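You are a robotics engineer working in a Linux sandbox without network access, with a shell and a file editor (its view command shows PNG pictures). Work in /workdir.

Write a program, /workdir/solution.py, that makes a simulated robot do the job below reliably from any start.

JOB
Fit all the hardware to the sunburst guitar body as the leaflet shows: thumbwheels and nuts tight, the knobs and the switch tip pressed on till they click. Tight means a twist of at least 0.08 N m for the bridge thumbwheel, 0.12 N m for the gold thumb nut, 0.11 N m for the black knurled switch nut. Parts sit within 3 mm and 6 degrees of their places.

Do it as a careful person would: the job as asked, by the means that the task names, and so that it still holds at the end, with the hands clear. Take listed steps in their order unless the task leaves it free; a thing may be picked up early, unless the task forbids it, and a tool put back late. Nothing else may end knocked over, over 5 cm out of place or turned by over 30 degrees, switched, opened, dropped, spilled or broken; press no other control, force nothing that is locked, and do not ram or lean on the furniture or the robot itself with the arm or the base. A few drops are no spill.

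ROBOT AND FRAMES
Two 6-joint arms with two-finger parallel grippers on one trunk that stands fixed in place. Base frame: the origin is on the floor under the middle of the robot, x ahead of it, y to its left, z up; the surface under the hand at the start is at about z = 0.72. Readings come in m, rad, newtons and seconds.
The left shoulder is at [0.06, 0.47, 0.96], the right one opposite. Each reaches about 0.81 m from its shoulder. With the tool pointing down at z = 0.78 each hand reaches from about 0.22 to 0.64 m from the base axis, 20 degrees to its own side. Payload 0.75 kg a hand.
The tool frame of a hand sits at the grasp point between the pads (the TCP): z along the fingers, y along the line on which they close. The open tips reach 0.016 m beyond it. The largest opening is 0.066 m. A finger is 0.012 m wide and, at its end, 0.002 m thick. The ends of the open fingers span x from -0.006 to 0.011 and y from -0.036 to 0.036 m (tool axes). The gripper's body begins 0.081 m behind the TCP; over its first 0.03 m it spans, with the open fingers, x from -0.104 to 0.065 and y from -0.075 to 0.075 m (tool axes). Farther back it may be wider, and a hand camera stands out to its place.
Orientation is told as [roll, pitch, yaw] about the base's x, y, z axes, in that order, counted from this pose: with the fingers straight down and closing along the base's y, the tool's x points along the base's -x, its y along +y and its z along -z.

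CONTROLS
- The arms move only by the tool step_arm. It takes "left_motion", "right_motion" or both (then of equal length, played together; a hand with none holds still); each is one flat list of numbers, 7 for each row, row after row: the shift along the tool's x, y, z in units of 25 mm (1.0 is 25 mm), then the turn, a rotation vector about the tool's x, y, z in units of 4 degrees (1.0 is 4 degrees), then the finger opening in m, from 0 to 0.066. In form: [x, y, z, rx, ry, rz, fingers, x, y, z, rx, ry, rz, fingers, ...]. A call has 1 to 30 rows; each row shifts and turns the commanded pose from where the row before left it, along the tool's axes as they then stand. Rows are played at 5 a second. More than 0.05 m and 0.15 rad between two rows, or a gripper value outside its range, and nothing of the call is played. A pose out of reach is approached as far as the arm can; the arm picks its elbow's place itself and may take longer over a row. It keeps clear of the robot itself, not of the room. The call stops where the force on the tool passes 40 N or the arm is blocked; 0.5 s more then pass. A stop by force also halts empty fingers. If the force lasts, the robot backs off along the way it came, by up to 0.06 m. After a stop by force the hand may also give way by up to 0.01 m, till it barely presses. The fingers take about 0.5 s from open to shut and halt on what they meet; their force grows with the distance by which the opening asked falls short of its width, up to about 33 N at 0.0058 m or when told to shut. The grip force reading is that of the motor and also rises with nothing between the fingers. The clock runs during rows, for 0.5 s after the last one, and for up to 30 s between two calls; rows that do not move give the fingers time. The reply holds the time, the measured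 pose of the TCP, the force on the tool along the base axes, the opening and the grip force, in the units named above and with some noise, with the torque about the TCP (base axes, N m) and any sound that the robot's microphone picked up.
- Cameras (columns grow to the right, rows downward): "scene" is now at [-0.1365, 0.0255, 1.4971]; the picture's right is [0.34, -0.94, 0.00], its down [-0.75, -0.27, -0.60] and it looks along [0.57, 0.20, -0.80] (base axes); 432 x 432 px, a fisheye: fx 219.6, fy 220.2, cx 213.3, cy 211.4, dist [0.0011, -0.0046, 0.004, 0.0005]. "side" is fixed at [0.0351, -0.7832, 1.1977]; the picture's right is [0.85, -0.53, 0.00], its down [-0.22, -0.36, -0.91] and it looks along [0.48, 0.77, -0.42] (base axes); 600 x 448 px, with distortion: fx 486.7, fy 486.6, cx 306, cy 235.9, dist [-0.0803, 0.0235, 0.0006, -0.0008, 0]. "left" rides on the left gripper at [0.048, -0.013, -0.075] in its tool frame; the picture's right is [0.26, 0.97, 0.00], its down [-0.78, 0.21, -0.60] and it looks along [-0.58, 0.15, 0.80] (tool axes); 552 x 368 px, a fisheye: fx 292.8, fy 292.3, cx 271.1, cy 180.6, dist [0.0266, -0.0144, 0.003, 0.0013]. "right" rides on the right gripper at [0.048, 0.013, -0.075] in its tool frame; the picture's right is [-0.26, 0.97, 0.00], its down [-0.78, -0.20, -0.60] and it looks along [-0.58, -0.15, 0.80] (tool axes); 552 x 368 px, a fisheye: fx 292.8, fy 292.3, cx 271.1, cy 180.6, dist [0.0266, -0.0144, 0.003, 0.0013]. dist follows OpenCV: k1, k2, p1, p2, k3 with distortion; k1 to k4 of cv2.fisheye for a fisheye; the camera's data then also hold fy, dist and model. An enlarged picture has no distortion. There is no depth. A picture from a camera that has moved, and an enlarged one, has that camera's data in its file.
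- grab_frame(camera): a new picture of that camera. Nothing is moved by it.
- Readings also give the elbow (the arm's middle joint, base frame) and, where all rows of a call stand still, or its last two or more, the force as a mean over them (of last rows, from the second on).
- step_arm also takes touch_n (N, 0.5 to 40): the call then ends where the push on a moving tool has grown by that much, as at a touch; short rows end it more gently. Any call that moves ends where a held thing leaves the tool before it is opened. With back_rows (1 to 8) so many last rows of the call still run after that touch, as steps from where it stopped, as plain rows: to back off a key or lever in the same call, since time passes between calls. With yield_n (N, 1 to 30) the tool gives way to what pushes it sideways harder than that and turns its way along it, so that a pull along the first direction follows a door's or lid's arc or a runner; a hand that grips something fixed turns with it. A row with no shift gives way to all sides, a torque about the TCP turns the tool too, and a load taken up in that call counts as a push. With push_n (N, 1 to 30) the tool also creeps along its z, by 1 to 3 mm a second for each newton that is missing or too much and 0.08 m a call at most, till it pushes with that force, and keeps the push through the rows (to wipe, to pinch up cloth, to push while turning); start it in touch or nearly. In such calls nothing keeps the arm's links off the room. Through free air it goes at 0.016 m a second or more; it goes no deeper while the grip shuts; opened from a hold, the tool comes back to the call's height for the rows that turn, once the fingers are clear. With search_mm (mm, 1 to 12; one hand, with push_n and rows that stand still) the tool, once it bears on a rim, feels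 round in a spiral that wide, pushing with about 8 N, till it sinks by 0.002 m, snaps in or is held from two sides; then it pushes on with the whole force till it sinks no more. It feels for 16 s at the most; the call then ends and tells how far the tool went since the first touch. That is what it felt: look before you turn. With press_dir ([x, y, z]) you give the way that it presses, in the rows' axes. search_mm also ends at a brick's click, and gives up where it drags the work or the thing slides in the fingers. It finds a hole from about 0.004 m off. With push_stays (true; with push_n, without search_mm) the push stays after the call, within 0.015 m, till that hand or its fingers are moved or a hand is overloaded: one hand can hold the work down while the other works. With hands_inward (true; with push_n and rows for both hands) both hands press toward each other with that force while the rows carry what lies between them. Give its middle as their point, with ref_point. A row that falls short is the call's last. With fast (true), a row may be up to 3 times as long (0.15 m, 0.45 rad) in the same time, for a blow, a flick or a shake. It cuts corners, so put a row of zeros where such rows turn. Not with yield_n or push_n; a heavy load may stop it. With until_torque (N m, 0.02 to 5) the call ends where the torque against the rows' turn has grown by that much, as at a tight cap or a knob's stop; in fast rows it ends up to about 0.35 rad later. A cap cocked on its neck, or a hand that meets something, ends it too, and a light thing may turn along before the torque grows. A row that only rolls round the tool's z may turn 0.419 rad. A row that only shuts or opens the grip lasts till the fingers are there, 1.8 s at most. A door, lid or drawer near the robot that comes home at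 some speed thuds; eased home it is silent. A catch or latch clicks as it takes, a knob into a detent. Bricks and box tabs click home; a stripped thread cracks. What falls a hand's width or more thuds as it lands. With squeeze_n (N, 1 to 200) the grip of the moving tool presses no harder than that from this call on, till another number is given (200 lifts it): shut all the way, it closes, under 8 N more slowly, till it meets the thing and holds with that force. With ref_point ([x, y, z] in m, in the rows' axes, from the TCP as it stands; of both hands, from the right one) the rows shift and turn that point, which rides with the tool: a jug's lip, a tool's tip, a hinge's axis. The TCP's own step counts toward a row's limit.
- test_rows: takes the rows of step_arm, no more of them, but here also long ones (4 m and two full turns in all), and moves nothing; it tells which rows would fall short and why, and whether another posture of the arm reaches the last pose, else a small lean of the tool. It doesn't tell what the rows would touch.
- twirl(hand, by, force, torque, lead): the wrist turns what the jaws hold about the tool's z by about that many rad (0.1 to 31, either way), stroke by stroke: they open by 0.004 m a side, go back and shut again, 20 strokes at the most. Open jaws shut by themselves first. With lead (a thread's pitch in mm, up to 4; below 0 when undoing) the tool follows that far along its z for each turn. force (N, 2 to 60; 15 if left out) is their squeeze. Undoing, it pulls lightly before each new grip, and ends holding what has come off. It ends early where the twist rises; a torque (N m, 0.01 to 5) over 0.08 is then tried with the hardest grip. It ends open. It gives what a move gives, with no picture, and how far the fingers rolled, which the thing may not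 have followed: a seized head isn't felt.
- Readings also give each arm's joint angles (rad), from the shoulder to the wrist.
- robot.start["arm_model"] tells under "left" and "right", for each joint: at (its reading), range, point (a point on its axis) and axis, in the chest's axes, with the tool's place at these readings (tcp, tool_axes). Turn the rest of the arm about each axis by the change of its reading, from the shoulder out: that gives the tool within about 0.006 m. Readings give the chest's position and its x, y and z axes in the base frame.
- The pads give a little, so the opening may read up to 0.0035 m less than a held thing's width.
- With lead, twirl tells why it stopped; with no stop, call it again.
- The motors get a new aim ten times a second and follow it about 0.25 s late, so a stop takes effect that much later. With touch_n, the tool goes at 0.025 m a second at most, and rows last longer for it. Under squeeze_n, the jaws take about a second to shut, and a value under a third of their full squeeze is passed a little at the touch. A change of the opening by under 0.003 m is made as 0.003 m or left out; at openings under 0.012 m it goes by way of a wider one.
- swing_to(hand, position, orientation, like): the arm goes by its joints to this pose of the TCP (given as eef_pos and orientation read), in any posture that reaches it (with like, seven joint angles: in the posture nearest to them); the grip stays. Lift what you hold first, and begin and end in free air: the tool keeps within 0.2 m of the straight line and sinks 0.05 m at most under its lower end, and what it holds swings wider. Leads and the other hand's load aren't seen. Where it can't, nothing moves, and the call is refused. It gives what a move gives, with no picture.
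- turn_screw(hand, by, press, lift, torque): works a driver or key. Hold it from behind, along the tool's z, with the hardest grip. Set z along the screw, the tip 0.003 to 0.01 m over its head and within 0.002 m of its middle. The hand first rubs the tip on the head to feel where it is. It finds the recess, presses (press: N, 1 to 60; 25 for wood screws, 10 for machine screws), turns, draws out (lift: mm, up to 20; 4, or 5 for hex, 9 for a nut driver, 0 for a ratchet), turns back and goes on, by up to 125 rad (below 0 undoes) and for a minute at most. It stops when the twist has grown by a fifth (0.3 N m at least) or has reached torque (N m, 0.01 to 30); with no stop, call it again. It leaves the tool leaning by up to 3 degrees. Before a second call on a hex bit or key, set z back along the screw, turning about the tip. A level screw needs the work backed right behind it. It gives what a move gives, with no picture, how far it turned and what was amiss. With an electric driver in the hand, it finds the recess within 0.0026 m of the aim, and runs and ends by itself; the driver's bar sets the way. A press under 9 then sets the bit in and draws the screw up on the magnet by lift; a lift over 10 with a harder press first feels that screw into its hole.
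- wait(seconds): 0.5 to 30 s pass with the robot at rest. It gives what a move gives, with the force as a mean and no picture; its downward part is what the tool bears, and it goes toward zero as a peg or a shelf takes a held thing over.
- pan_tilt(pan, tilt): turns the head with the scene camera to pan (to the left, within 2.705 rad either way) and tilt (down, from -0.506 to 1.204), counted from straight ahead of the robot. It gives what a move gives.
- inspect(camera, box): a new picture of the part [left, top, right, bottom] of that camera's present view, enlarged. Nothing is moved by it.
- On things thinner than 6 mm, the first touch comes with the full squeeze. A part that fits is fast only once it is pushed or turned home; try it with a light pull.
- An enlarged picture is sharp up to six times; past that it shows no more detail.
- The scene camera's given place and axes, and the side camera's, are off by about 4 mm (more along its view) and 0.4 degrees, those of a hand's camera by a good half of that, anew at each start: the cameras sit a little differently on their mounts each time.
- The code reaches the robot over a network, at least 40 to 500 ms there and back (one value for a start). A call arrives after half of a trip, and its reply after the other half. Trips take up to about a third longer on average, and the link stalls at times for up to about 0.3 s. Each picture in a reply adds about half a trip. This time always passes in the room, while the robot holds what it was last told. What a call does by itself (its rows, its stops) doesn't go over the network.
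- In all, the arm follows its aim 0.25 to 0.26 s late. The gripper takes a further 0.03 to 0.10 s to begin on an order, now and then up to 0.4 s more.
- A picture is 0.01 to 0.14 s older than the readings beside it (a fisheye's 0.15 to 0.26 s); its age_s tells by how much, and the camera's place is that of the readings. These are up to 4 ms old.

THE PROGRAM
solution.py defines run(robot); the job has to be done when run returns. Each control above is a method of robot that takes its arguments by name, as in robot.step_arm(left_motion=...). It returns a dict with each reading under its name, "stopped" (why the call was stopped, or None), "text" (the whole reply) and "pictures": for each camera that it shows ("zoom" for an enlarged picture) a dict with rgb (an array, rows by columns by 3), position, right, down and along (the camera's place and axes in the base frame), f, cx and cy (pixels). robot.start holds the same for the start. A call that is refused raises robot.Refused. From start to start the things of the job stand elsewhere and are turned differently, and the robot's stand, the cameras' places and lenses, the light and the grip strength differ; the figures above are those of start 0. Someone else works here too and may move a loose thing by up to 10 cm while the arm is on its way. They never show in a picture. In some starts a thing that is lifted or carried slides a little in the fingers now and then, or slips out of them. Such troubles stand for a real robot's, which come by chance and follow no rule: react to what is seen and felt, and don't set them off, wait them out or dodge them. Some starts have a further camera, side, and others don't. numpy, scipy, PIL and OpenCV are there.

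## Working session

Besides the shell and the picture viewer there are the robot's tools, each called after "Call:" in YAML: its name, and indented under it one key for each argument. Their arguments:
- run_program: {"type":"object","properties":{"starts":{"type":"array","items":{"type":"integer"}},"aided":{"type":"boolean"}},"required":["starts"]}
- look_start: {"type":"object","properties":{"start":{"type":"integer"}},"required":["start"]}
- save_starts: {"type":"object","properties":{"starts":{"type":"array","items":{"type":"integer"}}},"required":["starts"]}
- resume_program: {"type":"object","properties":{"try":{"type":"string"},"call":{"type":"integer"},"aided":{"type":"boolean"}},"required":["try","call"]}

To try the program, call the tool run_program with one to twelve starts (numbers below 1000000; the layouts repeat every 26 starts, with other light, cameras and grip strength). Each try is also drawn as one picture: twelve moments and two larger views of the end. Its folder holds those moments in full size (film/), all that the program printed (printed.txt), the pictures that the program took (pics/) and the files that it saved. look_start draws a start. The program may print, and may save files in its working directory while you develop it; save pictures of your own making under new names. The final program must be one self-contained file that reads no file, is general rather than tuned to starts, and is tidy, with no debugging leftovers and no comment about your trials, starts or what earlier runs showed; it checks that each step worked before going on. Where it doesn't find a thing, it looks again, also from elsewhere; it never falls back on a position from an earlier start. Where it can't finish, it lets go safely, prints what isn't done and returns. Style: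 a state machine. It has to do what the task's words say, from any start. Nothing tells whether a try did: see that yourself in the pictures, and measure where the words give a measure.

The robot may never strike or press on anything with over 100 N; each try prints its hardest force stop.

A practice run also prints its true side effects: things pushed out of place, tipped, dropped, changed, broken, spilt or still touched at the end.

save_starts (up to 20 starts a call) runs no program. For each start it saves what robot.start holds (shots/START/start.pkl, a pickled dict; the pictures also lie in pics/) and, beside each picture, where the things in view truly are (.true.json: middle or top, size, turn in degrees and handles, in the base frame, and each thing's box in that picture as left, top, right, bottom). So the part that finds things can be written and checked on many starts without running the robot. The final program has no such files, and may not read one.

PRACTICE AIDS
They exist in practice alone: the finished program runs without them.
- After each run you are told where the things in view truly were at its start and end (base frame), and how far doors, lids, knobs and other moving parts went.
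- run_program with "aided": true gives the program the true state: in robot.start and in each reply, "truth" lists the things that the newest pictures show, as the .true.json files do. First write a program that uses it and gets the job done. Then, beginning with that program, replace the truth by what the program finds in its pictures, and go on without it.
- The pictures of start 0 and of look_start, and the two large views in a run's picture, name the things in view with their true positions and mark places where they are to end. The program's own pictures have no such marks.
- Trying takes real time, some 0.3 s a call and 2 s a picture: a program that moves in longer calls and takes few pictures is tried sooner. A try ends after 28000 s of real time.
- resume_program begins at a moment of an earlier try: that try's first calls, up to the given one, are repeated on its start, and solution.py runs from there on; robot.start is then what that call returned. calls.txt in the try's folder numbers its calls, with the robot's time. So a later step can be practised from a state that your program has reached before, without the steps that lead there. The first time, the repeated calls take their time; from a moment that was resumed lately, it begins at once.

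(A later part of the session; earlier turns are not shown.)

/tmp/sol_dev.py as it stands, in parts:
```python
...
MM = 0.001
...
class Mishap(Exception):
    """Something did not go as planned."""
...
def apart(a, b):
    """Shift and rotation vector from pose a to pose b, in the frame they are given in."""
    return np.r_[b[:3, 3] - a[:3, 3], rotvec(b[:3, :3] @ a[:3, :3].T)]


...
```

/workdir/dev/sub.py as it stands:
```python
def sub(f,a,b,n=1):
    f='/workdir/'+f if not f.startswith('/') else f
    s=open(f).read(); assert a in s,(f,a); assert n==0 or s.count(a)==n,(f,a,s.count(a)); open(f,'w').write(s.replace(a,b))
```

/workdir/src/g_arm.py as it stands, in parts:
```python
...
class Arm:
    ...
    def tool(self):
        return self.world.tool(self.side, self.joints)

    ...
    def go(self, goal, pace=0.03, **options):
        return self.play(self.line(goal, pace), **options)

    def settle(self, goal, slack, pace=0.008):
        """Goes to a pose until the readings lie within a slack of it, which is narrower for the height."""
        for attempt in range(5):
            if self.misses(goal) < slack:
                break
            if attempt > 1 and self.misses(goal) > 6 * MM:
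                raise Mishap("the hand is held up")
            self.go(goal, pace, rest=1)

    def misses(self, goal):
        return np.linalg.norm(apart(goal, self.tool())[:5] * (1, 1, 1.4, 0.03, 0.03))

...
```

```bash
cd /workdir && cat src/j_plan.py
```

```text
# ---------------------------------------------------------------- planning grasps

REACH, HOVER, STOP_COST, BLOCKED = 0.594, 0.03, 3.0, 20.0
JOINT_MARGINS = np.array([0.1, 0.025, 0.05, 0.1, 0.1, 0.1])
TILTS = np.array([0, 8, 15, 22, 28, 34, 40, 46, 52, -10, -20, -28, -35]) * DEG
SIDE_TILTS = np.array([48, 55, 61, 75, 90, 105, 120, 135, -45, -60, -75, -90, -105, -120, -135]) * DEG
SKEWS = (0, -16, 16, -30, 30)
HAND_BODY = Shape()
HAND_BODY.solid(box_core(86, 75, (-18, 0)), 0, -125, -76)
HAND_CORNERS = np.array([(x, y, z) for x in np.linspace(-104, 68, 5) for y in (-75, 0, 75) for z in (-76, -125)]) * MM
HAND_OUTLINE = np.array([(x, side * y, z) for side in (-1, 1) for x, y, z in (
    (-60, 76, -76), (66, 76, -76), (-114, 72, -115), (40, 72, -115), (-55, 0, -190), (55, 0, -190),
    (-39, 39, -190), (39, 39, -190), (0, 55, -190), (3, 36, 16))]) * MM


@functools.lru_cache(maxsize=80)
def finger_points(gap):
    """Points on the fingers, their tips a gap (mm) apart."""
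    sections, points = np.array(FINGER)[::-1], []
    for z in (16, 13, 10, 6, 1, -5, -13, -24, -33, -42, -60):
        low, high, inner, outer = (np.interp(z, sections[:, 0], column) for column in sections[:, 1:].T)
        for y in (inner, outer) if z < 16 else (outer,):
            points += [(x, side * (y + gap / 2), z) for side in (-1, 1)
                       for x in np.linspace(low, high, 4 if z > 0 else 6)]
    return np.array(points) * MM


class Grasp:
    """A way to hold a part: the tool's pose in the part's frame, the width between the fingers, a handicap.

    Only an exact grasp serves to fit the part. One that squares may be made askew: the fingers turn the part.
    """

    def __init__(self, tool, width, handicap=0.0, exact=True, squares=False):
        self.tool, self.width, self.handicap, self.exact, self.squares = tool, width, handicap, exact, squares


def skewed_width(kind, skew):
    return kind.grip_width / np.cos(skew) + 12 * MM * abs(np.tan(skew))


@functools.lru_cache(maxsize=None)
def grasps_of(kind):
    """Grasps from above; for a long part also off its middle, for one that can lie also by its side or its ends."""
    grasps, width = [], kind.grip_width
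    for tilt in TILTS:
        x, beyond = 3.2 + 5 * np.clip(tilt / (38 * DEG), -1, 1), max(0, tilt / DEG - 38) / 10
        corner = max((8.2 - x) * math.sin(tilt), (x + 1.8) * math.sin(-tilt))
        tool = hand_pose((beyond * MM, 0, kind.grip_low + corner * MM), 0, tilt) @ shift(-x * MM, 0, -16 * MM)
        grasps.append(Grasp(tool, width, squares=not kind.round))
        for along in () if kind.round else (-12, 12, -23):
            grasps.append(Grasp(shift(along * MM) @ tool, width, abs(along) / 12, abs(along) < 15))
        for side in (-1, 1) if kind.name == "pickup ring" and tilt > 10 * DEG else ():
            grasps.append(Grasp(pose(rot_z(side * math.pi / 2), (40.1 * MM, 0, 0)) @ tool, 8.4 * MM, 2, False))
    for tilt in SIDE_TILTS if len(kind.leans) > 1 else ():
        depth = min(kind.half[0] - 1.5 * MM, 5.5 * MM) - 5 * MM * abs(math.cos(tilt))
        exact = abs(tilt) < 70 * DEG
        height = kind.grip_low + 5 * MM * abs(math.sin(tilt)) if exact else min(kind.height / 2, 8.5 * MM)
        tool = hand_pose((depth * np.sign(tilt), 0, height), 0, tilt) @ shift(-3.2 * MM, 0, -16 * MM)
        grasps.append(Grasp(tool, width, 0.3, exact))
    for side in (-1, 1) if len(kind.leans) > 1 else ():
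        tool = hand_pose((min(kind.half[0] - 1.5 * MM, 5.5 * MM), 0, kind.height / 2), 0, math.pi / 2)
        grasps.append(Grasp(tool @ pose(rot_z(side * math.pi / 2)) @ shift(-3.2 * MM, 0, -16 * MM), kind.height, 2, False))
    return grasps


def spins(kind, T, picking):
    """The poses of a part that look alike or, if picking, lie askew to those; their slopes and their skews."""
    if not kind.round:
        turns, skews = np.array([(turn, skew * DEG) for turn in (0, math.pi) for skew in SKEWS if picking or not skew]).T
        return np.array([T @ pose(rot_z(turn)) for turn in turns + skews]), 0 * skews, skews
    level = math.atan2(T[2, 1], T[2, 0])
    poses = np.array([T @ pose(rot_z(level + turn * DEG)) for turn in range(0, 360, 15)])
    poses = poses[abs(poses[:, 2, 1]) < 0.28]
    return poses, abs(poses[:, 2, 1]), np.zeros(len(poses))


def posture_costs(arm, T):
    """How awkward poses of the tool are for an arm; infinite where they are out of its reach."""
    chain, joints = arm.chain, arm.joints_for(T)
    stretch = np.maximum(chain.stretch(T), chain.stretch(raised(T, HOVER)))
    spare = (np.minimum(joints - chain.range[:, 0], chain.range[:, 1] - joints) / JOINT_MARGINS).min(-1)
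    tilt = np.arccos(np.clip(-T[..., 2, 2], -1, 1)) / DEG
    cost = (tilt / 25) ** 2 + 0.1 * joints[..., 5] ** 2 + 40 * np.maximum(0, stretch - 0.565) + np.maximum(0, 3 - spare)
    return np.where((0.2 < stretch) & (stretch < REACH) & (spare > 1) & (joints[..., 4] > 0.3) & (tilt < 64), cost, np.inf)


def meets_robot(arm, T):
    """Whether the robot would refuse a pose of the tool as too near its own body."""
    read = arm.chain.forward(arm.joints_for(T))
    points = carry(read, HAND_OUTLINE)
    return read[0, 3] - arm.chain.hand * read[0, 2] < 0.205 or ((points[:, 0] < 0.18) & (points[:, 2] < 0.88)).any()


class Room:
    """What a hand has to keep clear of near a point."""

    def __init__(self, world, point, but=None):
        self.world, self.things, points = world, Solids(), [carry(world.body(), world.fittings.edges[::12, :3])]
        if np.linalg.norm(point - world.body()[:3, 3]) < 0.3:
            self.things.add(world.fittings.solids, world.body())
        for part in world.parts:
            T = world.pose_of(part)
            if part is not but:
                points.append(carry(T, part.kind.skin[::12]))
                if np.linalg.norm(T[:3, 3] - point) < 0.07 + part.kind.radius:
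                    self.things.add([part.kind.hull], T)
        self.points = np.vstack(points)
        self.bulk = Solids().add(HAND_BODY.solids, np.eye(4))

    def cost(self, arm, T, gap):
        """Nothing where the hand has plenty of room, much where it touches a thing, infinite where it cannot be."""
        fingers, corners = carry(T, finger_points(round(gap / MM))), carry(T, HAND_CORNERS)
        points = np.vstack([fingers, corners])
        heights = points[:, 2] - self.world.support(points, 1)
        brushes = heights.min() < 0.2 * MM
        x, _, z = carry(inv(self.world.board()), points).T
        if (brushes and (points[:, 2] - self.world.support(points, -2)).min() < 0.2 * MM
                or (x - 0.4 * z).max() > LEAFLET_FOOT or T[0, 3] < 0.42 and meets_robot(arm, T)):
            return math.inf
        bulk = min(heights[len(fingers):].min(), self.bulk.distance(carry(inv(T), self.points)).min()) / MM
        room = self.things.distance(fingers).min() / MM
        return (max(0, 5 - room) ** 2 + max(0, 12 - bulk)) / 8 + BLOCKED * ((room < 0.3) + 0.5 * brushes + 2 * (bulk < 0))


class Hold:
    """An arm's grasp on a part in one pose: its cost, the fingers' opening, their skew, and the ends of a stroke."""

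    def __init__(self, cost=math.inf, arm=None, grasp=None, pose=None, gap=None, skew=0.0, bearings=None):
        self.cost, self.arm, self.grasp, self.pose = cost, arm, grasp, pose
        self.gap, self.skew, self.bearings = gap, skew, bearings


class Stop:
    """A pose in which a part lies or is to lie, in the frame of the board or the body."""

    def __init__(self, world, part, parent, local, step=None):
        self.world, self.kind, self.parent, self.local, self.step = world, part.kind, parent, local, step
        self.room, self.to_go = Room(world, self.pose()[:3, 3], part), 0.0 if step else math.inf

    def pose(self):
        return self.world.frame(self.parent) @ self.local

    def holds(self, arm, grasps, picking=False):
        """The best hold on the part here for each grasp, with its pose in the same frame as this stop's."""
        poses, slopes, skews = spins(self.kind, self.pose(), picking)
        costs = posture_costs(arm, poses @ np.array([grasp.tool for grasp in grasps])[:, None])
        holds = []
        for grasp, row in zip(grasps, (2 if self.step else 1) * costs + 8 * slopes + 6 * abs(skews)):
            row[(skews != 0) & (not grasp.squares)] = math.inf
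            if self.step and not grasp.exact or row.min() == math.inf:
                holds.append(Hold())
            elif self.step and self.step.pitch:
                holds.append(self.stroke(arm, grasp))
            else:
                holds.append(self.hold(arm, grasp, poses, skews, row))
        return holds

    def hold(self, arm, grasp, poses, skews, costs):
        best = Hold()
        for i in np.argsort(costs):
            width = skewed_width(self.kind, skews[i]) if skews[i] else grasp.width
            for rank, spare in enumerate((6,) if self.step else (12, 7)):
                gap = min(width + spare * MM, OPEN)
                if costs[i] + 0.8 * rank < best.cost - 0.05 and gap > width + 5 * MM:
                    cost = costs[i] + 0.8 * rank + self.room.cost(arm, poses[i] @ grasp.tool, gap)
                    if cost < best.cost:
                        best = Hold(cost, arm, grasp, inv(self.world.frame(self.parent)) @ poses[i], gap, skews[i])
        return best

    def stroke(self, arm, grasp):
        """The hold at the start of the longest stroke by which a grasp can tighten the part."""
        bearings, gap = np.arange(360, -360, -6) * DEG, grasp.width + 8 * MM
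        tools = self.world.body() @ np.array([pose(rot_z(bearing), self.local[:3, 3]) for bearing in bearings[:60]]) @ grasp.tool
        costs = np.tile([cost + (self.room.cost(arm, T, gap) if cost < math.inf else 0)
                         for T, cost in zip(tools, posture_costs(arm, tools))], 2)
        best, run = [], []
        for i, cost in enumerate(costs):
            run = run + [i] if cost < BLOCKED else []
            best = max(best, run, key=len)
        spare = max(0, len(best) - 48) // 2
        best = best[spare:len(best) - spare]
        if len(best) < 5:
            return Hold()
        cost = 1.5 * costs[best].mean() + 0.3 * self.step.turns * 60 / (len(best) - 1)
        return Hold(cost, arm, grasp, pose(rot_z(bearings[best[0]]), self.local[:3, 3]), gap, 0.0, bearings[[best[0], best[-1]]])


def free_places(world, part, parent, points, poses, count):
    """Stops for a part at the first few points, well apart, where one of its poses finds level and empty ground."""
    kind, frame, stops, used = part.kind, world.frame(parent), [], []
    taken = Solids().add(world.fittings.solids, world.body())
    for other in world.parts:
        if other is not part:
            taken.add([other.kind.hull], world.pose_of(other))
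    hole = carry(world.body(), np.r_[JACK_HOLE, 0] * MM)
    footprint = outline(box_core(*(kind.half - kind.half[1]) / MM), kind.radius / MM if kind.round else kind.half[1] / MM, 6)
    footprint = np.c_[np.vstack([footprint[:, :2], (0, 0)]), np.ones(len(footprint) + 1)] * MM
    for point in points:
        if len(used) < count and all(np.linalg.norm(point - other) > 0.03 for other in used):
            before = len(stops)
            for turn, leaning in poses:
                spots = carry(frame @ pose(rot_z(turn), point), footprint)
                middle = spots[-1] + (spots - spots[-1]) * (1.0 if kind.round else 0.7)
                level = min(world.support(middle + step).min() for step in ball(np.zeros(3), 8 * MM)) > frame[2, 3] - MM
                if level and taken.distance(spots).min() > 13 * MM and np.linalg.norm(spots - hole, axis=1).min() > 15 * MM:
                    stops.append(Stop(world, part, parent, resting(kind, point, turn, leaning)))
            used += [point] * (len(stops) > before)
    return stops


class Route:
    """The ways of bringing a part to its place: straight, or by setting it down for another hand or grasp."""

    def __init__(self, world, arms, part, step):
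        self.world, self.arms, self.part, self.grasps = world, arms, part, grasps_of(part.kind)
        self.goal = Stop(world, part, "body", step.place(step.release), step)
        self.stops, self.table = [self.goal], {}

    def costs(self, arm, stop, picking=False):
        """For each grasp, the cost of setting the part down at a stop, or of picking it up there."""
        key = arm, stop, picking and not self.part.kind.round
        if key not in self.table:
            self.table[key] = np.array([hold.cost for hold in stop.holds(arm, self.grasps, picking)])
        return self.table[key]

    def onward(self, arm, but=None):
        """For each grasp, the cost from holding the part in it to having it fitted."""
        costs = [self.costs(arm, stop) + stop.to_go for stop in self.stops if stop is not but]
        return np.min(costs, 0) + [grasp.handicap for grasp in self.grasps]

    def add_stops(self):
        """Adds places on the body that both arms reach, and places on the board in front of the nearer arm."""
        world, kind, T = self.world, self.part.kind, self.world.pose_of(self.part)
        away = lambda parent, grid, arm: np.linalg.norm((carry(world.frame(parent), grid) - arm.chain.shoulder)[:, :2], axis=1)
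        upright = [(turn * DEG, 0.0) for turn in ((0,) if kind.round else (0, 20, -20, 40, -40, 65, -65, 90))]
        grid = np.mgrid[-150:151:10, -200:201:10, 0:1].reshape(3, -1).T * MM
        grid = grid[depth_in_body(grid[:, :2] / MM) > 22]
        grid = grid[np.argsort(np.max([away("body", grid, arm) for arm in self.arms], 0))]
        self.stops += free_places(world, self.part, "body", grid, upright, 4)
        arm = min(self.arms, key=lambda arm: abs(arm.chain.shoulder[1] - T[1, 3]))
        grid = np.mgrid[-150:151:12, 270:431:12, 0:1].reshape(3, -1).T * (MM, math.copysign(MM, arm.chain.shoulder[1]), 0)
        grid = grid[np.argsort(abs(away("board", grid, arm) - 0.4) + 0.5 * abs(abs(grid[:, 1]) - 0.35))]
        lying = [(turn * DEG, kind.leans[1]) for turn in range(0, 360, 60) if lean(T) > 0.8 and len(kind.leans) > 1]
        self.stops += free_places(world, self.part, "board", grid, upright + lying, 2)
        for stop in self.stops[1:] * 3:
            stop.to_go = STOP_COST + min((self.onward(arm, stop) + self.costs(arm, stop, True)).min() for arm in self.arms)

    def first_hold(self):
        """The hold by which to pick the part up, or None."""
        start = Stop(self.world, self.part, self.part.parent, self.part.local)
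        holds = [hold for arm in self.arms for hold in start.holds(arm, self.grasps, True)]
        total = lambda: np.concatenate([self.onward(arm) for arm in self.arms]) + [hold.cost for hold in holds]
        if total().min() > STOP_COST + 2 and len(self.stops) == 1:
            self.add_stops()
        self.cost = total().min()  #D
        return holds[total().argmin()] if total().min() < math.inf else None

    def next_stop(self, arm, grasp, set_down=False):
        """Where an arm that has the part in a grasp should take it, and the hold there; None if there is nowhere."""
        if len(self.stops) == 1 and (set_down or self.goal.holds(arm, [grasp])[0].cost > BLOCKED):
            self.add_stops()
        ways = [(stop, stop.holds(arm, [grasp])[0]) for stop in self.stops[set_down:]]
        ways = [(stop, hold) for stop, hold in ways if hold.cost < math.inf]
        return min(ways, key=lambda way: way[1].cost + min(way[0].to_go, 1e3), default=None)
```

```bash
cd /workdir && cat src/f_world.py; cat src/y_debug.py; cat dev/lg.sh
```

```text
# ---------------------------------------------------------------- what is known of the world

class World:
    """One Gaussian estimate of the arms' and cameras' errors, the board, the body and the part in hand."""

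    PLAY = 2.2e-3

    def __init__(self, start):
        chest = np.array(start["chest position"])
        self.chain = {side: Chain(start["arm_model"][side], chest) for side in SIDES}
        self.wide = {camera: View(start["pictures"][camera], camera) for camera in (*SIDES, "scene")}
        self.mount = {side: inv(tool_reading(start, side)) @ self.wide[side].read for side in SIDES}
        mount = [2.5 * MM] * 3 + [0.3 * DEG] * 3
        blocks = {"head": [4 * MM] * 3 + [0.5 * DEG] * 3, "board": [0.08, 0.08, 3 * MM, 1.0 * DEG],
                  "body": [0.08, 0.08, 1.0 * DEG], "part": [0.0] * 6}
        for side in SIDES:
            blocks.update({(side, "offset"): np.array([1.5, 1.5, 1.5, 2.5, 2.5, 2.5]) * DEG,
                           (side, "play"): [self.PLAY] * 6, (side, "mount"): mount})
        ends = np.cumsum([len(b) for b in blocks.values()])
        self.at = {name: slice(end - len(b), end) for (name, b), end in zip(blocks.items(), ends)}
        self.x, self.cov = np.zeros(ends[-1]), np.diag(np.concatenate(list(blocks.values())) ** 2)
        self.x[self.at["board"]] = 0.5, 0.02, 0.729, 0
        self.x[self.at["body"]] = 0.5 + BODY_OFFSET[0] * MM, 0.02 + BODY_OFFSET[1] * MM, 0
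        for i in (0, 1):
            a, b = self.at["board"].start + i, self.at["body"].start + i
            self.cov[a, b] = self.cov[b, a] = 0.08 ** 2 - 0.5 * (4 * MM) ** 2
        self.board_shape, self.body_shape, self.fittings = board_shape(), body_shape(), fittings_shape()
        self.body_solids, self.hardware = body_solids(), Shape()
        self.parts, self.tracked, self.joints = [], None, {}

    def board(self, x=None):
        *place, turn = (self.x if x is None else x)[self.at["board"]]
        return pose(rot_z(turn), place)

    def body(self, x=None):
        x = self.x if x is None else x
        *place, turn = x[self.at["body"]]
        return pose(rot_z(turn), (*place, x[self.at["board"]][2] + BODY_TOP * MM))

    def support(self, points, margin=0):
        """The height of table, board, mat or body under points, each grown sideways by a margin (mm)."""
        board, body = self.board(), self.body()
        flat = abs(carry(inv(board), points)[:, :2]) / MM - margin
        level = np.select([(flat < MAT_HALF).all(1), (flat < BOARD_HALF).all(1)], [MAT_THICK, 0], -BOARD_THICK)
        cell = np.clip(carry(inv(body), points)[:, :2] / MM + 300.5, 0, 599).astype(int)
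        return np.maximum(board[2, 3] + level * MM, body[2, 3] + body_relief(max(margin, 0))[cell[:, 1], cell[:, 0]])

    def settled(self, kind, T):
        """A part's pose, raised or lowered until it touches what lies under it."""
        points = carry(T, kind.skin)
        return shift(z=(self.support(points) - points[:, 2]).max()) @ T

    def offsets(self, side, x=None):
        x = self.x if x is None else x
        return x[self.at[side, "offset"]] + x[self.at[side, "play"]]

    def tool(self, side, joints, x=None):
        """The true pose of a hand for the joint angles that it reads."""
        return self.chain[side].forward(joints + self.offsets(side, x))

    def lens(self, side, x=None):
        """The true pose of a hand's camera in its tool frame."""
        return self.mount[side] @ nudge((self.x if x is None else x)[self.at[side, "mount"]])

    def eye(self, view, x=None):
        if view.camera == "scene":
            return view.read @ nudge((self.x if x is None else x)[self.at["head"]])
        return self.tool(view.camera, view.joints, x) @ self.lens(view.camera, x)

    def view(self, picture, camera, gap=0.0):
        view = View(picture, camera)
        if camera != "scene":
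            view.joints, view.gap = self.chain[camera].inverse(view.read @ inv(self.mount[camera])), gap
        return view

    def loosen(self, name, deviations):
        block = self.at[name]
        self.cov[block, block] += np.diag(np.square(deviations))

    def moved(self, side, change):
        """Joints that have moved have lost part of their former play."""
        keep = np.ones(len(self.x))
        block = self.at[side, "play"]
        keep[block] = np.exp(-np.abs(change).sum() / 0.6) * np.where(abs(change) > 1e-3, 0.97, 1)
        self.x *= keep
        self.cov *= np.outer(keep, keep)
        self.loosen((side, "play"), self.PLAY * np.sqrt(1 - keep[block] ** 2))

    def frame(self, name, x=None):
        if name in SIDES:
            return self.tool(name, self.joints[name], x)
        return self.board(x) if name == "board" else self.body(x)

    def pose_of(self, part):
        return self.frame(part.parent) @ part.local

    def loose(self, kind=None):
        return [part for part in self.parts if not part.fitted and kind in (None, part.kind)]

    def track(self, part, cov, parent=None):
        """Makes a part the one that is estimated, with a covariance in its own axes."""
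        if parent:
            part.parent, part.local = parent, inv(self.frame(parent)) @ self.pose_of(part)
        block, self.tracked = self.at["part"], part
        self.cov[block], self.cov[:, block] = 0, 0
        self.cov[block, block] = part.kind.visible(cov)

    def count_as_fitted(self, part, local):
        """From now on the part serves as a landmark on the body."""
        part.fitted, part.local, self.tracked = True, local, None
        self.hardware.include(part.kind.shape, local)

    def seen_from(self, view, name, x=None):
        """A frame's pose in the camera of a view."""
        if name == view.camera:
            return inv(self.lens(name, x))
        return inv(self.eye(view, x)) @ self.frame(name, x)

    def screens(self, view, but=None, margin=1.2 * MM, parts=None):
        """What may hide things in a view: the fingers and the parts."""
        screens = Solids()
        if view.camera != "scene":
            screens.add(fingers_shape(round(view.gap / MM)).solids, inv(self.lens(view.camera)), margin)
        axis = view.rays(view.size / 2)
        field = math.acos((view.rays(np.array([(0, 0), (1, 0), (0, 1), (1, 1)]) * view.size) @ axis).min())
        frames = {name: self.seen_from(view, name) for name in {part.parent for part in self.parts}}
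        for part in self.parts if parts is None else parts:
            T = frames[part.parent] @ part.local
            middle = carry(T, part.kind.middle)
            near = math.acos(unit(middle) @ axis) < field + 1.3 * part.kind.radius / np.linalg.norm(middle)
            if part is not but and near:
                screens.add([part.kind.hull], T, margin if but is None else 0.3 * margin)
        return screens

    def fixed_sights(self, view):
        """The body, what stands on it and the board as far as the view shows them, the most telling first."""
        screens, body = self.screens(view), self.seen_from(view, "body")
        on_body = lambda x: self.seen_from(view, "body", x)
        standing = Solids().add(self.fittings.solids, body, 1 * MM)
        bulk = Solids().add(self.body_solids, body, 6 * MM)
        sights = [Sight(view, self.body_shape, on_body, screens.joined(standing), 0.3 * MM),
                  Sight(view, self.board_shape, lambda x: self.seen_from(view, "board", x),
                        screens.joined(bulk), 0.6 * MM)]
        if view.focus[0] > 2500 * inv(body)[2, 3]:
            sights.append(Sight(view, self.fittings, on_body, screens, 0.1 * MM))
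        if self.hardware.solids:
            screens = self.screens(view, parts=self.loose()).add(self.fittings.solids + self.body_solids, body, 0.3 * MM)
            sights.append(Sight(view, self.hardware, on_body, screens, 0.3 * MM))
        lengths = np.array([sight.edges(sight.place(self.x))[3].sum() for sight in sights])
        return [sights[i] for i in np.argsort(-lengths * (1, 1, 2, 2)[:len(sights)]) if lengths[i] > 60]

    def part_sight(self, view):
        part = self.tracked
        screens = self.screens(view, but=part)
        if part.parent != "board":
            body = self.seen_from(view, "body")
            screens.add(self.fittings.solids + self.body_solids, body, 0.3 * MM)
        place = lambda x: self.seen_from(view, part.parent, x) @ part.local @ nudge(x[self.at["part"]])
        return Sight(view, part.kind.shape, place, screens)

    def doubt(self, sight, cov):
        """By how many pixels a sight's edges may lie off where they are expected."""
        points = sight.edges(sight.place(self.x))[0]
        if len(points) < 4:
            return 0.0
        D = sight.motion(self.x, np.flatnonzero(np.diag(cov)))
        cov, worst = D @ cov @ D.T, 0.0
        for point in points[::1 + len(points) // 5]:
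            across = np.cross(np.eye(3), unit(point))
            rows = across @ np.hstack([np.eye(3), np.cross(np.eye(3), point).T])
            worst = max(worst, math.sqrt(np.trace(rows @ cov @ rows.T)) / np.linalg.norm(point))
        return worst * sight.view.focus[0]

    def fit(self, sights, cov):
        """The state that lays the sights' edges on their pictures; the first one leads the search."""
        doubt = self.doubt(sights[0], cov)
        start = search(sights[0], self.x, cov, 0.6) if doubt > 5 else None
        x, cov = refine(sights, self.x, cov, start, (12, 7, 4) if doubt > 5 else (8, 4))
        note_update(self, sights, doubt, x)  #D
        return x, cov

    def accept(self, x, cov):
        if self.tracked:
            self.tracked.local = self.tracked.local @ nudge(x[self.at["part"]])
        x[self.at["part"]] = 0
        self.x, self.cov = x, cov

    def update(self, sights):
        """Takes in those sights that are borne out; tells whether any is."""
        while sights:
            estimate = self.fit(sights, self.cov)
            good = [sight for sight in sights if sight.match >= 0.33]
            if len(good) == len(sights):
                self.accept(*estimate)
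                return True
            sights = good or sights[1:]
        return False

    def follow(self, sight, jumps):
        """Takes in a sight of the tracked part, allowing for ever larger jumps until it fits well."""
        best, block = (0.0, None), self.at["part"]
        for rank, jump in enumerate(jumps):
            cov = self.cov.copy()
            cov[block, block] += self.tracked.kind.visible(jump)
            estimate = self.fit([sight], cov)
            if sight.match - 0.05 * rank > best[0]:
                best = sight.match - 0.05 * rank, estimate
            if best[0] > 0.6:
                break
        sight.match = best[0]
        self.tracked.quality = sight.quality(best[1][0]) if best[1] else 0.0
        if best[0] > 0.36:
            self.accept(*best[1])
        return best[0] > 0.36

    def find_body(self, sight):
        """Looks for the body farther and farther from where it was; tells whether it is found."""
        block = self.at["body"]
        starts = [(0, 0, 3), (0, 0, 12)] + [(x, y, 22) for x in (0, -55, 55) for y in (0, -55, 55)]
        for x, y, doubt in starts:
            mean, cov = self.x.copy(), self.cov.copy()
            mean[block] += x * MM, y * MM, 0
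            cov[block, block] += np.diag([doubt * MM, doubt * MM, 0.4 * doubt * DEG]) ** 2
            estimate = refine([sight], mean, cov, search(sight, mean, cov), (12, 7, 4))
            if sight.match > 0.5 and sight.length > 400:
                trace("BODY moved", (estimate[0] - self.x)[block] * 1e3, sight.match)  #D
                self.accept(*estimate)
                return True
        trace("BODY not found")  #D
        return False

    def take_in(self, view, jumps=()):
        """Updates from what is fixed in a view, then, given jumps, from the tracked part.

        Tells whether that part is seen or, without jumps, whether the body is not missing.
        """
        self.balance_colours(view)
        sights = self.fixed_sights(view)
        self.update(sights)
        missed = [s for s in sights if s.shape is self.body_shape and view.fisheye and s.length > 600 and s.match < 0.4]
        borne_out = any(s.match > 0.5 and s.length > 150 for s in sights if s.shape in (self.fittings, self.hardware))
        seen = not missed or borne_out or self.find_body(missed[0])
        if jumps:
            sights.append(self.part_sight(view))
            seen = self.follow(sights[-1], jumps)
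        show(sights, self.x, self.tracked.kind.name if self.tracked else "")  #D
        return seen

    def balance_colours(self, view):
        """Undoes a picture's own white balance: by the board's wood, or else by the camera's last wide picture."""
        uv = (np.indices((16, 16)).reshape(2, -1).T + 0.5) / 16 * view.size
        rays, board = view.rays(uv), self.seen_from(view, "board")
        points = rays * (board[:3, 3] @ board[:3, 2] / np.minimum(rays @ board[:3, 2], -1e-3))[:, None]
        x, y = abs(carry(inv(board), points)[:, :2].T) / MM
        screens = self.screens(view).add(self.body_solids, self.seen_from(view, "body"), 5 * MM)
        wood = (x < BOARD_HALF[0] - 5) & (MAT_HALF[1] + 5 < y) & (y < BOARD_HALF[1] - 5) & ~screens.hide(points)
        wide = self.wide[view.camera]
        if wood.sum() > (8 if view.fisheye else 30):
            view.tint(WOOD_RGB / np.maximum(np.median(sample(view.rgb, uv[wood]), 0), 10))
        elif not view.fisheye:
            view.tint((sample(wide.smooth, wide.project(rays)).mean(0) + 1) / (sample(view.rgb, uv).mean(0) + 1))
        if view.fisheye:
            self.wide[view.camera] = view

    def finger_sight(self, view):
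        return Sight(view, fingers_shape(view.gap / MM), lambda x: inv(self.lens(view.camera, x)), None, 0.15 * MM)
import pickle, time, os
np.set_printoptions(precision=1, suppress=True, linewidth=220)
_log = [None]
def _fmt(v):
    if isinstance(v, (float, np.floating)): return "%.3g" % v if abs(v) < 100 else "%.0f" % v
    if isinstance(v, (list, tuple)): return "(" + " ".join(_fmt(u) for u in v) + ")"
    return str(v)
def trace(*a):
    if _log[0] is None: _log[0] = open("log.txt", "a", buffering=1)
    print(*[_fmt(v) for v in a], file=_log[0])
_KNOWN = ("clock", "left_", "right_", "chest", "head pan")
def extra(reply):
    return " | ".join(l for l in reply["text"].split("\n") if l.strip() and not l.startswith(_KNOWN) and "joints allow" not in l and not l.startswith(("stops so far", "stopped")))
_count = [0]
def keep_picture(view, world, tag=""):
    _count[0] += 1; view.number = _count[0]
    trace("picture", view.number, view.camera, float(view.focus[0]), tag)
    os.makedirs("v", exist_ok=True)
    d = {k: v for k, v in view.__dict__.items() if k not in ("smooth", "maps", "rgb")}
    d["png"] = cv2.imencode(".png", view.rgb, [cv2.IMWRITE_PNG_COMPRESSION, 1])[1]
    d["all_joints"] = dict(world.joints); d["tracked"] = world.parts.index(world.tracked) if world.tracked in world.parts else None
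    parts = [{k: (v.name if k == "kind" else v) for k, v in p.__dict__.items() if k != "find"} for p in world.parts]
    pickle.dump((d, world.x, world.cov, world.mount, None, parts, tag), open("v/%04d.pkl" % view.number, "wb"))
def overlay(sights, x, scale=1):
    im = np.ascontiguousarray(sights[0].view.rgb.copy())
    im = (255 * (im / 255.) ** .75).astype(np.uint8)
    if scale != 1: im = cv2.resize(im, None, fx=scale, fy=scale, interpolation=cv2.INTER_CUBIC)
    for s in sights:
        uv = s.edges(s.place(x))[1]
        for u in (uv + .5) * scale - .5: cv2.circle(im, tuple(int(round(c * 8)) for c in u), 6, (0, 255, 0), -1, cv2.LINE_AA, 3)
    return im
def show(sights, x, tag=""):
    if not sights: return
    im = overlay(sights, x); n = getattr(sights[0].view, "number", 0)
    cv2.putText(im, "%d %s %s" % (n, tag, " ".join("%.2f" % s.match for s in sights)), (3, 14), 0, .5, (0, 255, 255), 1)
    os.makedirs("o", exist_ok=True); cv2.imwrite("o/%04d_%s.jpg" % (n, tag.replace(" ", "_")), im[..., ::-1], [cv2.IMWRITE_JPEG_QUALITY, 88])
def note_update(world, sights, doubt, x):
    s = sights[0]; a, b = s.place(world.x), s.place(x); c = inv(a)[:3, :3]
    p = getattr(s, "pivot", a[:3, 3]); moved = carry(b @ inv(a), p) - p
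    names = {id(world.body_shape): "body", id(world.board_shape): "board", id(world.fittings): "fit", id(world.hardware): "hw"}
    trace("  update", getattr(s.view, "number", 0), "doubt", doubt, " ".join("%s %.2f/%d" % (names.get(id(t.shape), "part"), t.match, t.length) for t in sights), "by", c @ moved * 1e3, rotvec(inv(a) @ b) / DEG)
def experiment():
    return int(os.getcwd().rsplit("start", 1)[1])
def note_play(arm, reply, path, touching, options):
    n = len(path)
    if time.time() - _t0 > CAP: raise TimeUp()
    trace(arm.side[0].upper(), "t", reply["clock"], "rows", n, "touch" if touching else "miss", apart(arm.world.tool(arm.side, path[-1]), arm.tool()) * 1e3 if n else "", "F", arm.force, "Mz %.2f" % arm.moment[2], "gap", arm.gap * 1e3, "grip", reply[arm.side + "_grip_force"], (reply["stopped"] or "")[:150], options or "", extra(reply))
import traceback
GROUPS = {"A": ("thumbwheel", "bridge"), "B": ("tailpiece", "thumb nut"), "C": ("black pickup", "copper coil", "cream pickup", "pickup ring", "coil cover"),
          "D": ("amber knob", "black knob", "jack"), "E": ("washer", "switch nut", "switch tip")}
def dev_steps(steps):
    want = DEV.get(experiment())
    if want is None: return steps
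    if isinstance(want, str): return [s for s in steps if any(s.kind.name in GROUPS[g] for g in want)]
    return [steps[i] for i in want]
def dev_go_on(job):
    job.tries = 0
    if job.part and job.part.parent in SIDES: job.world.parts.remove(job.part)
    return job.step is not None
_t0 = time.time()
def note_state(job, state):
    trace("STATE", state.name, job.step.kind.name if job.step else "", "tries", job.tries, "real", time.time() - _t0, "cpu", time.process_time(), "pic", _count[0])
def note_mishap(job, state, mishap):
    trace("MISHAP", state.name, mishap)
    if not isinstance(mishap, Mishap): traceback.print_exc(); trace(traceback.format_exc())
def note_status(world, part):
    T = inv(world.body()) @ world.pose_of(part); at = min((s.at for s in STEPS if s.kind is part.kind), key=lambda a: np.linalg.norm(a - T[:2, 3]))
    trace("STATUS xyz", (T[:3, 3] - (*at, 0)) * 1e3, "axis", T[:2, 2] / DEG, "yaw", wrap(heading(T), math.pi) / DEG, "q", part.quality)
def note_stock(world):
    trace("STOCK", len(world.parts), "; ".join("%s %s %s %d q%.2f" % (p.kind.name, p.parent[:3], np.round(p.local[:3, 3] * 1e3).astype(int), lean(p.local) / DEG, p.find.quality) for p in world.loose() if p.find.quality < 0.62 or lean(p.local) > 0.1 or p.parent == "body"))
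def note_plan(job):
    h = job.hold
    if not h: return trace("PLAN none", job.part.local[:3, 3] * 1e3)
    trace("PLAN", job.part.kind.name, h.arm.side, "from", job.part.parent, job.part.local[:3, 3] * 1e3, "lean", lean(job.part.local) / DEG, "cost", h.cost, getattr(job.route, "cost", 0), "tilt", math.acos(-h.grasp.tool[2, 2]) / DEG, "exact", h.grasp.exact, "skew", h.skew / DEG, "gap", h.gap * 1e3, "arc", 0 if h.bearings is None else (h.bearings[0] - h.bearings[1]) / DEG)
def note_check(job, seen):
    T = job.part.local
    trace("CHECK", job.step.kind.name, "seen", seen, "q", job.part.quality, "xyz", (T[:3, 3] - (*job.step.at, 0)) * 1e3, "axis", T[:2, 2] / DEG, "yaw", wrap(heading(T), math.pi) / DEG, "fastened", job.fastened())
DEV = {}
CAP = 1e9
class TimeUp(BaseException): pass
def run(robot):
    try: Job(robot).run()
    except TimeUp: print("time up")
#!/bin/bash
# lg.sh run [pattern]
grep -a "${2:-^STATE\|^STATUS\|^PLAN\|^WAY\|^STROKE\|^CHECK\|^MISHAP\|^HELD\|^LYING\|^STOCK\|^BODY\|heard}" /workdir/runs/$1/log.txt | sed 's/  */ /g' | cut -c1-${W:-170}
```

```bash
cd /workdir && python3 - <<'E'
exec(open('/workdir/dev/sub.py').read())
sub('src/g_arm.py','''        for attempt in range(5):
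            if self.misses(goal) < slack:
                break
            if attempt > 1 and self.misses(goal) > 6 * MM:
                raise Mishap("the hand is held up")
            self.go(goal, pace, rest=1)
''','''        for attempt in range(10):
            before = self.tool()
            if self.misses(goal) < slack * (1 + 0.15 * attempt):
                break
            self.go(goal, pace, rest=1)
            if attempt and self.misses(goal) > 5 * MM and np.linalg.norm(apart(before, self.tool())[:3]) < 1.2 * MM:
                raise Mishap("the hand is held up")
''')
E
cat dev/sub.py; W=150 dev/lg.sh 021_start36 | sed -n '/STATE PLAN switch nut/,$p' | head -150
```

```text
def sub(f,a,b,n=1):
    f='/workdir/'+f if not f.startswith('/') else f
    s=open(f).read(); assert a in s,(f,a); assert n==0 or s.count(a)==n,(f,a,s.count(a)); open(f,'w').write(s.replace(a,b))
STATE PLAN switch nut tries 0 real 1463 cpu 52.7 pic 164
PLAN switch nut right from board [ -95.8 -301. 0.2] lean 0.484 cost 1.2 9.54 tilt 22 exact True skew 0 gap 28.3 arc 0
STATE PICK switch nut tries 1 real 1463 cpu 53.1 pic 164
LYING switch nut board True 0.846 [ -1. -0.5 0.8 -12.3 0.9 0.1]
STATE CARRY switch nut tries 1 real 1495 cpu 54 pic 168
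STATUS xyz [-188.5 -209.7 -14.7] axis [-0.1 0.3] yaw 86.8 q 0.784
HELD 15.5 [-2.2 -0.1 0.4 4.1 -9.5 -1.7] 0.784
WAY goal 8.28 0 [ 86.2 -90.9 7.4]
STATE INSERT switch nut tries 1 real 1497 cpu 54.2 pic 169
STATUS xyz [ 1.2 -0. 27.3] axis [-0.3 0.1] yaw 89.7 q 0.792
STATUS xyz [ 1.3 0.3 14.5] axis [-0.3 0.1] yaw 89.9 q 0.773
STATUS xyz [0.3 0.9 8.1] axis [-0.1 0.3] yaw -89.9 q 0.674
STATUS xyz [0.4 1.2 8.2] axis [0.2 0.2] yaw -89.9 q 0.753
STATUS xyz [0.5 1.4 8.4] axis [-0. 0.4] yaw -89.9 q 0.697
MISHAP INSERT the part has left the fingers
STATE RECOVER switch nut tries 2 real 1602 cpu 55.9 pic 179
STATE CHECK switch nut tries 2 real 1613 cpu 55.9 pic 179
CHECK switch nut seen True q 0.927 xyz [-0.1 -0.2 2.2] axis [ 0.2 -2.3] yaw 2.26e-09 fastened False
STATE REGRIP switch nut tries 3 real 1618 cpu 56.2 pic 181
PLAN switch nut right from body [ 86.1 -91.1 2.2] lean 2.35 cost 7.79 9.54 tilt 28 exact True skew 0 gap 24.3 arc 114
MISHAP REGRIP the fingers closed on 4 mm, not on 16 mm
STATE RECOVER switch nut tries 4 real 1641 cpu 57.1 pic 184
STATE CHECK switch nut tries 4 real 1646 cpu 57.1 pic 184
CHECK switch nut seen True q 0.773 xyz [-0.2 -1.1 3. ] axis [0.8 2.2] yaw 0.0218 fastened False
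STATE SEARCH switch nut tries 5 real 1651 cpu 57.6 pic 186
STOCK 19 coil cover boa [-159 309 1] 7 q0.94; switch tip boa [ 135 -293 5] 90 q0.87; bridge boa [ 58 -332 0] 0 q0.61
STOCK 19 coil cover boa [-159 309 1] 7 q0.94; bridge boa [ 58 -332 0] 0 q0.61; switch tip boa [ 134 -292 5] 90 q0.81
STOCK 19 coil cover boa [-159 309 1] 7 q0.94; switch tip boa [ 134 -292 5] 90 q0.82; bridge boa [ 58 -332 0] 0 q0.57; thumbwheel boa [ 23 -278 0] 0 q0
STOCK 19 coil cover boa [-159 309 0] 7 q0.65; bridge boa [ 58 -332 0] 0 q0.62; switch tip boa [ 134 -292 5] 90 q0.78
STOCK 19 bridge boa [ 58 -332 0] 0 q0.62; switch tip boa [ 134 -292 5] 90 q0.78
STOCK 19 bridge boa [ 58 -332 0] 0 q0.62; switch tip boa [ 134 -292 5] 90 q0.78
STOCK 19 switch tip boa [ 134 -292 5] 90 q0.78; cream pickup boa [ 91 323 2] 0 q0.60; bridge boa [ 58 -332 1] 1 q0.56; thumbwheel boa [ 22 -278 0] 1 q
BODY not found
STOCK 19 switch tip boa [ 133 -292 5] 90 q0.80; cream pickup boa [ 91 323 2] 0 q0.60; bridge boa [ 58 -332 0] 0 q0.55
STOCK 19 switch tip boa [ 133 -292 5] 90 q0.80; black pickup boa [-27 294 0] 0 q0.61; cream pickup boa [ 91 323 2] 0 q0.60; bridge boa [ 58 -332 0] 0 
STOCK 19 switch tip boa [ 133 -292 5] 90 q0.80; bridge boa [ 58 -332 0] 0 q0.55
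STOCK 19 switch tip boa [ 133 -292 5] 90 q0.80; bridge boa [ 58 -332 0] 0 q0.55
STOCK 19 switch tip boa [ 133 -292 5] 90 q0.80; bridge boa [ 58 -332 0] 0 q0.55
STATE GIVE_UP switch nut tries 5 real 2359 cpu 144 pic 276
STATE NEXT switch nut tries 0 real 2367 cpu 144 pic 276
STATE PLAN switch tip tries 0 real 2367 cpu 144 pic 276
STOCK 19 switch tip boa [ 133 -292 5] 89 q0.87
PLAN switch tip right from board [ 133.3 -292.1 4.8] lean 89.5 cost 3.72 11 tilt 45 exact True skew 0 gap 22 arc 0
STATE PICK switch tip tries 1 real 2406 cpu 148 pic 280
LYING switch tip board True 1.04 [-1.1 1.1 1. 0.2 -0.2 0.7]
STATE CARRY switch tip tries 1 real 2439 cpu 149 pic 284
STATUS xyz [ 43.4 -207.4 -11.2] axis [-40.9 -40. ] yaw 44.3 q 0.446
HELD 8.7 [-1.1 -0.1 -0.2 -1.9 25.4 -1.9] 0.446
WAY goal 6.58 0 [ 86.2 -90.9 20.5]
STATE INSERT switch tip tries 1 real 2441 cpu 149 pic 285
STATUS xyz [-0.7 1.1 41.6] axis [ 0.2 -0.1] yaw 0.3 q 0.894
STATUS xyz [-1.1 1.3 28.4] axis [ 0.2 -0.1] yaw 0.453 q 0.934
STATUS xyz [ 1.8 -0. 23.1] axis [-0.4 -0.1] yaw 0.176 q 0.908
STATUS xyz [-0.3 0.7 21.8] axis [-0.1 -0.1] yaw -0.247 q 0.933
STATUS xyz [-0.3 0.7 21.7] axis [-0.2 0. ] yaw -0.208 q 0.917
STATUS xyz [-0.1 0.8 21.5] axis [-0.2 0. ] yaw -0.0907 q 0.935
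STATUS xyz [-0.5 0.6 20.3] axis [-0.2 0.1] yaw 0.119 q 0.957
STATE PRESS switch tip tries 1 real 2559 cpu 150 pic 299
MISHAP PRESS stopped in row 3 (right hand): the force on the tool passed its limit at 40 N (the readings are from after the stop); the commanded pose 
STATE RECOVER switch tip tries 2 real 2603 cpu 150 pic 299
STATE CHECK switch tip tries 2 real 2612 cpu 150 pic 299
CHECK switch tip seen True q 0.919 xyz [-0.2 0.1 16.1] axis [-1.2 -2.6] yaw 0.125 fastened False
STATE REGRIP switch tip tries 3 real 2617 cpu 150 pic 301
PLAN switch tip right from body [ 86. -90.8 16.1] lean 2.87 cost 1.55 11 tilt 22 exact True skew 0 gap 16 arc 0
STATE PRESS switch tip tries 3 real 2638 cpu 151 pic 304
R t 1268 rows 2 touch [ 5.2 5.4 12.5 25.7 -20. -0.8] F [2. 1.5 6.3] Mz -0.03 gap 8.7 grip 33 heard: snap
STATE RELEASE switch tip tries 3 real 2651 cpu 151 pic 304
STATE CHECK switch tip tries 3 real 2657 cpu 151 pic 304
CHECK switch tip seen True q 1.04 xyz [-0.3 -0.1 15.8] axis [-2.9 -1.9] yaw 0.0693 fastened True
STATE NEXT switch tip tries 3 real 2661 cpu 151 pic 306
```

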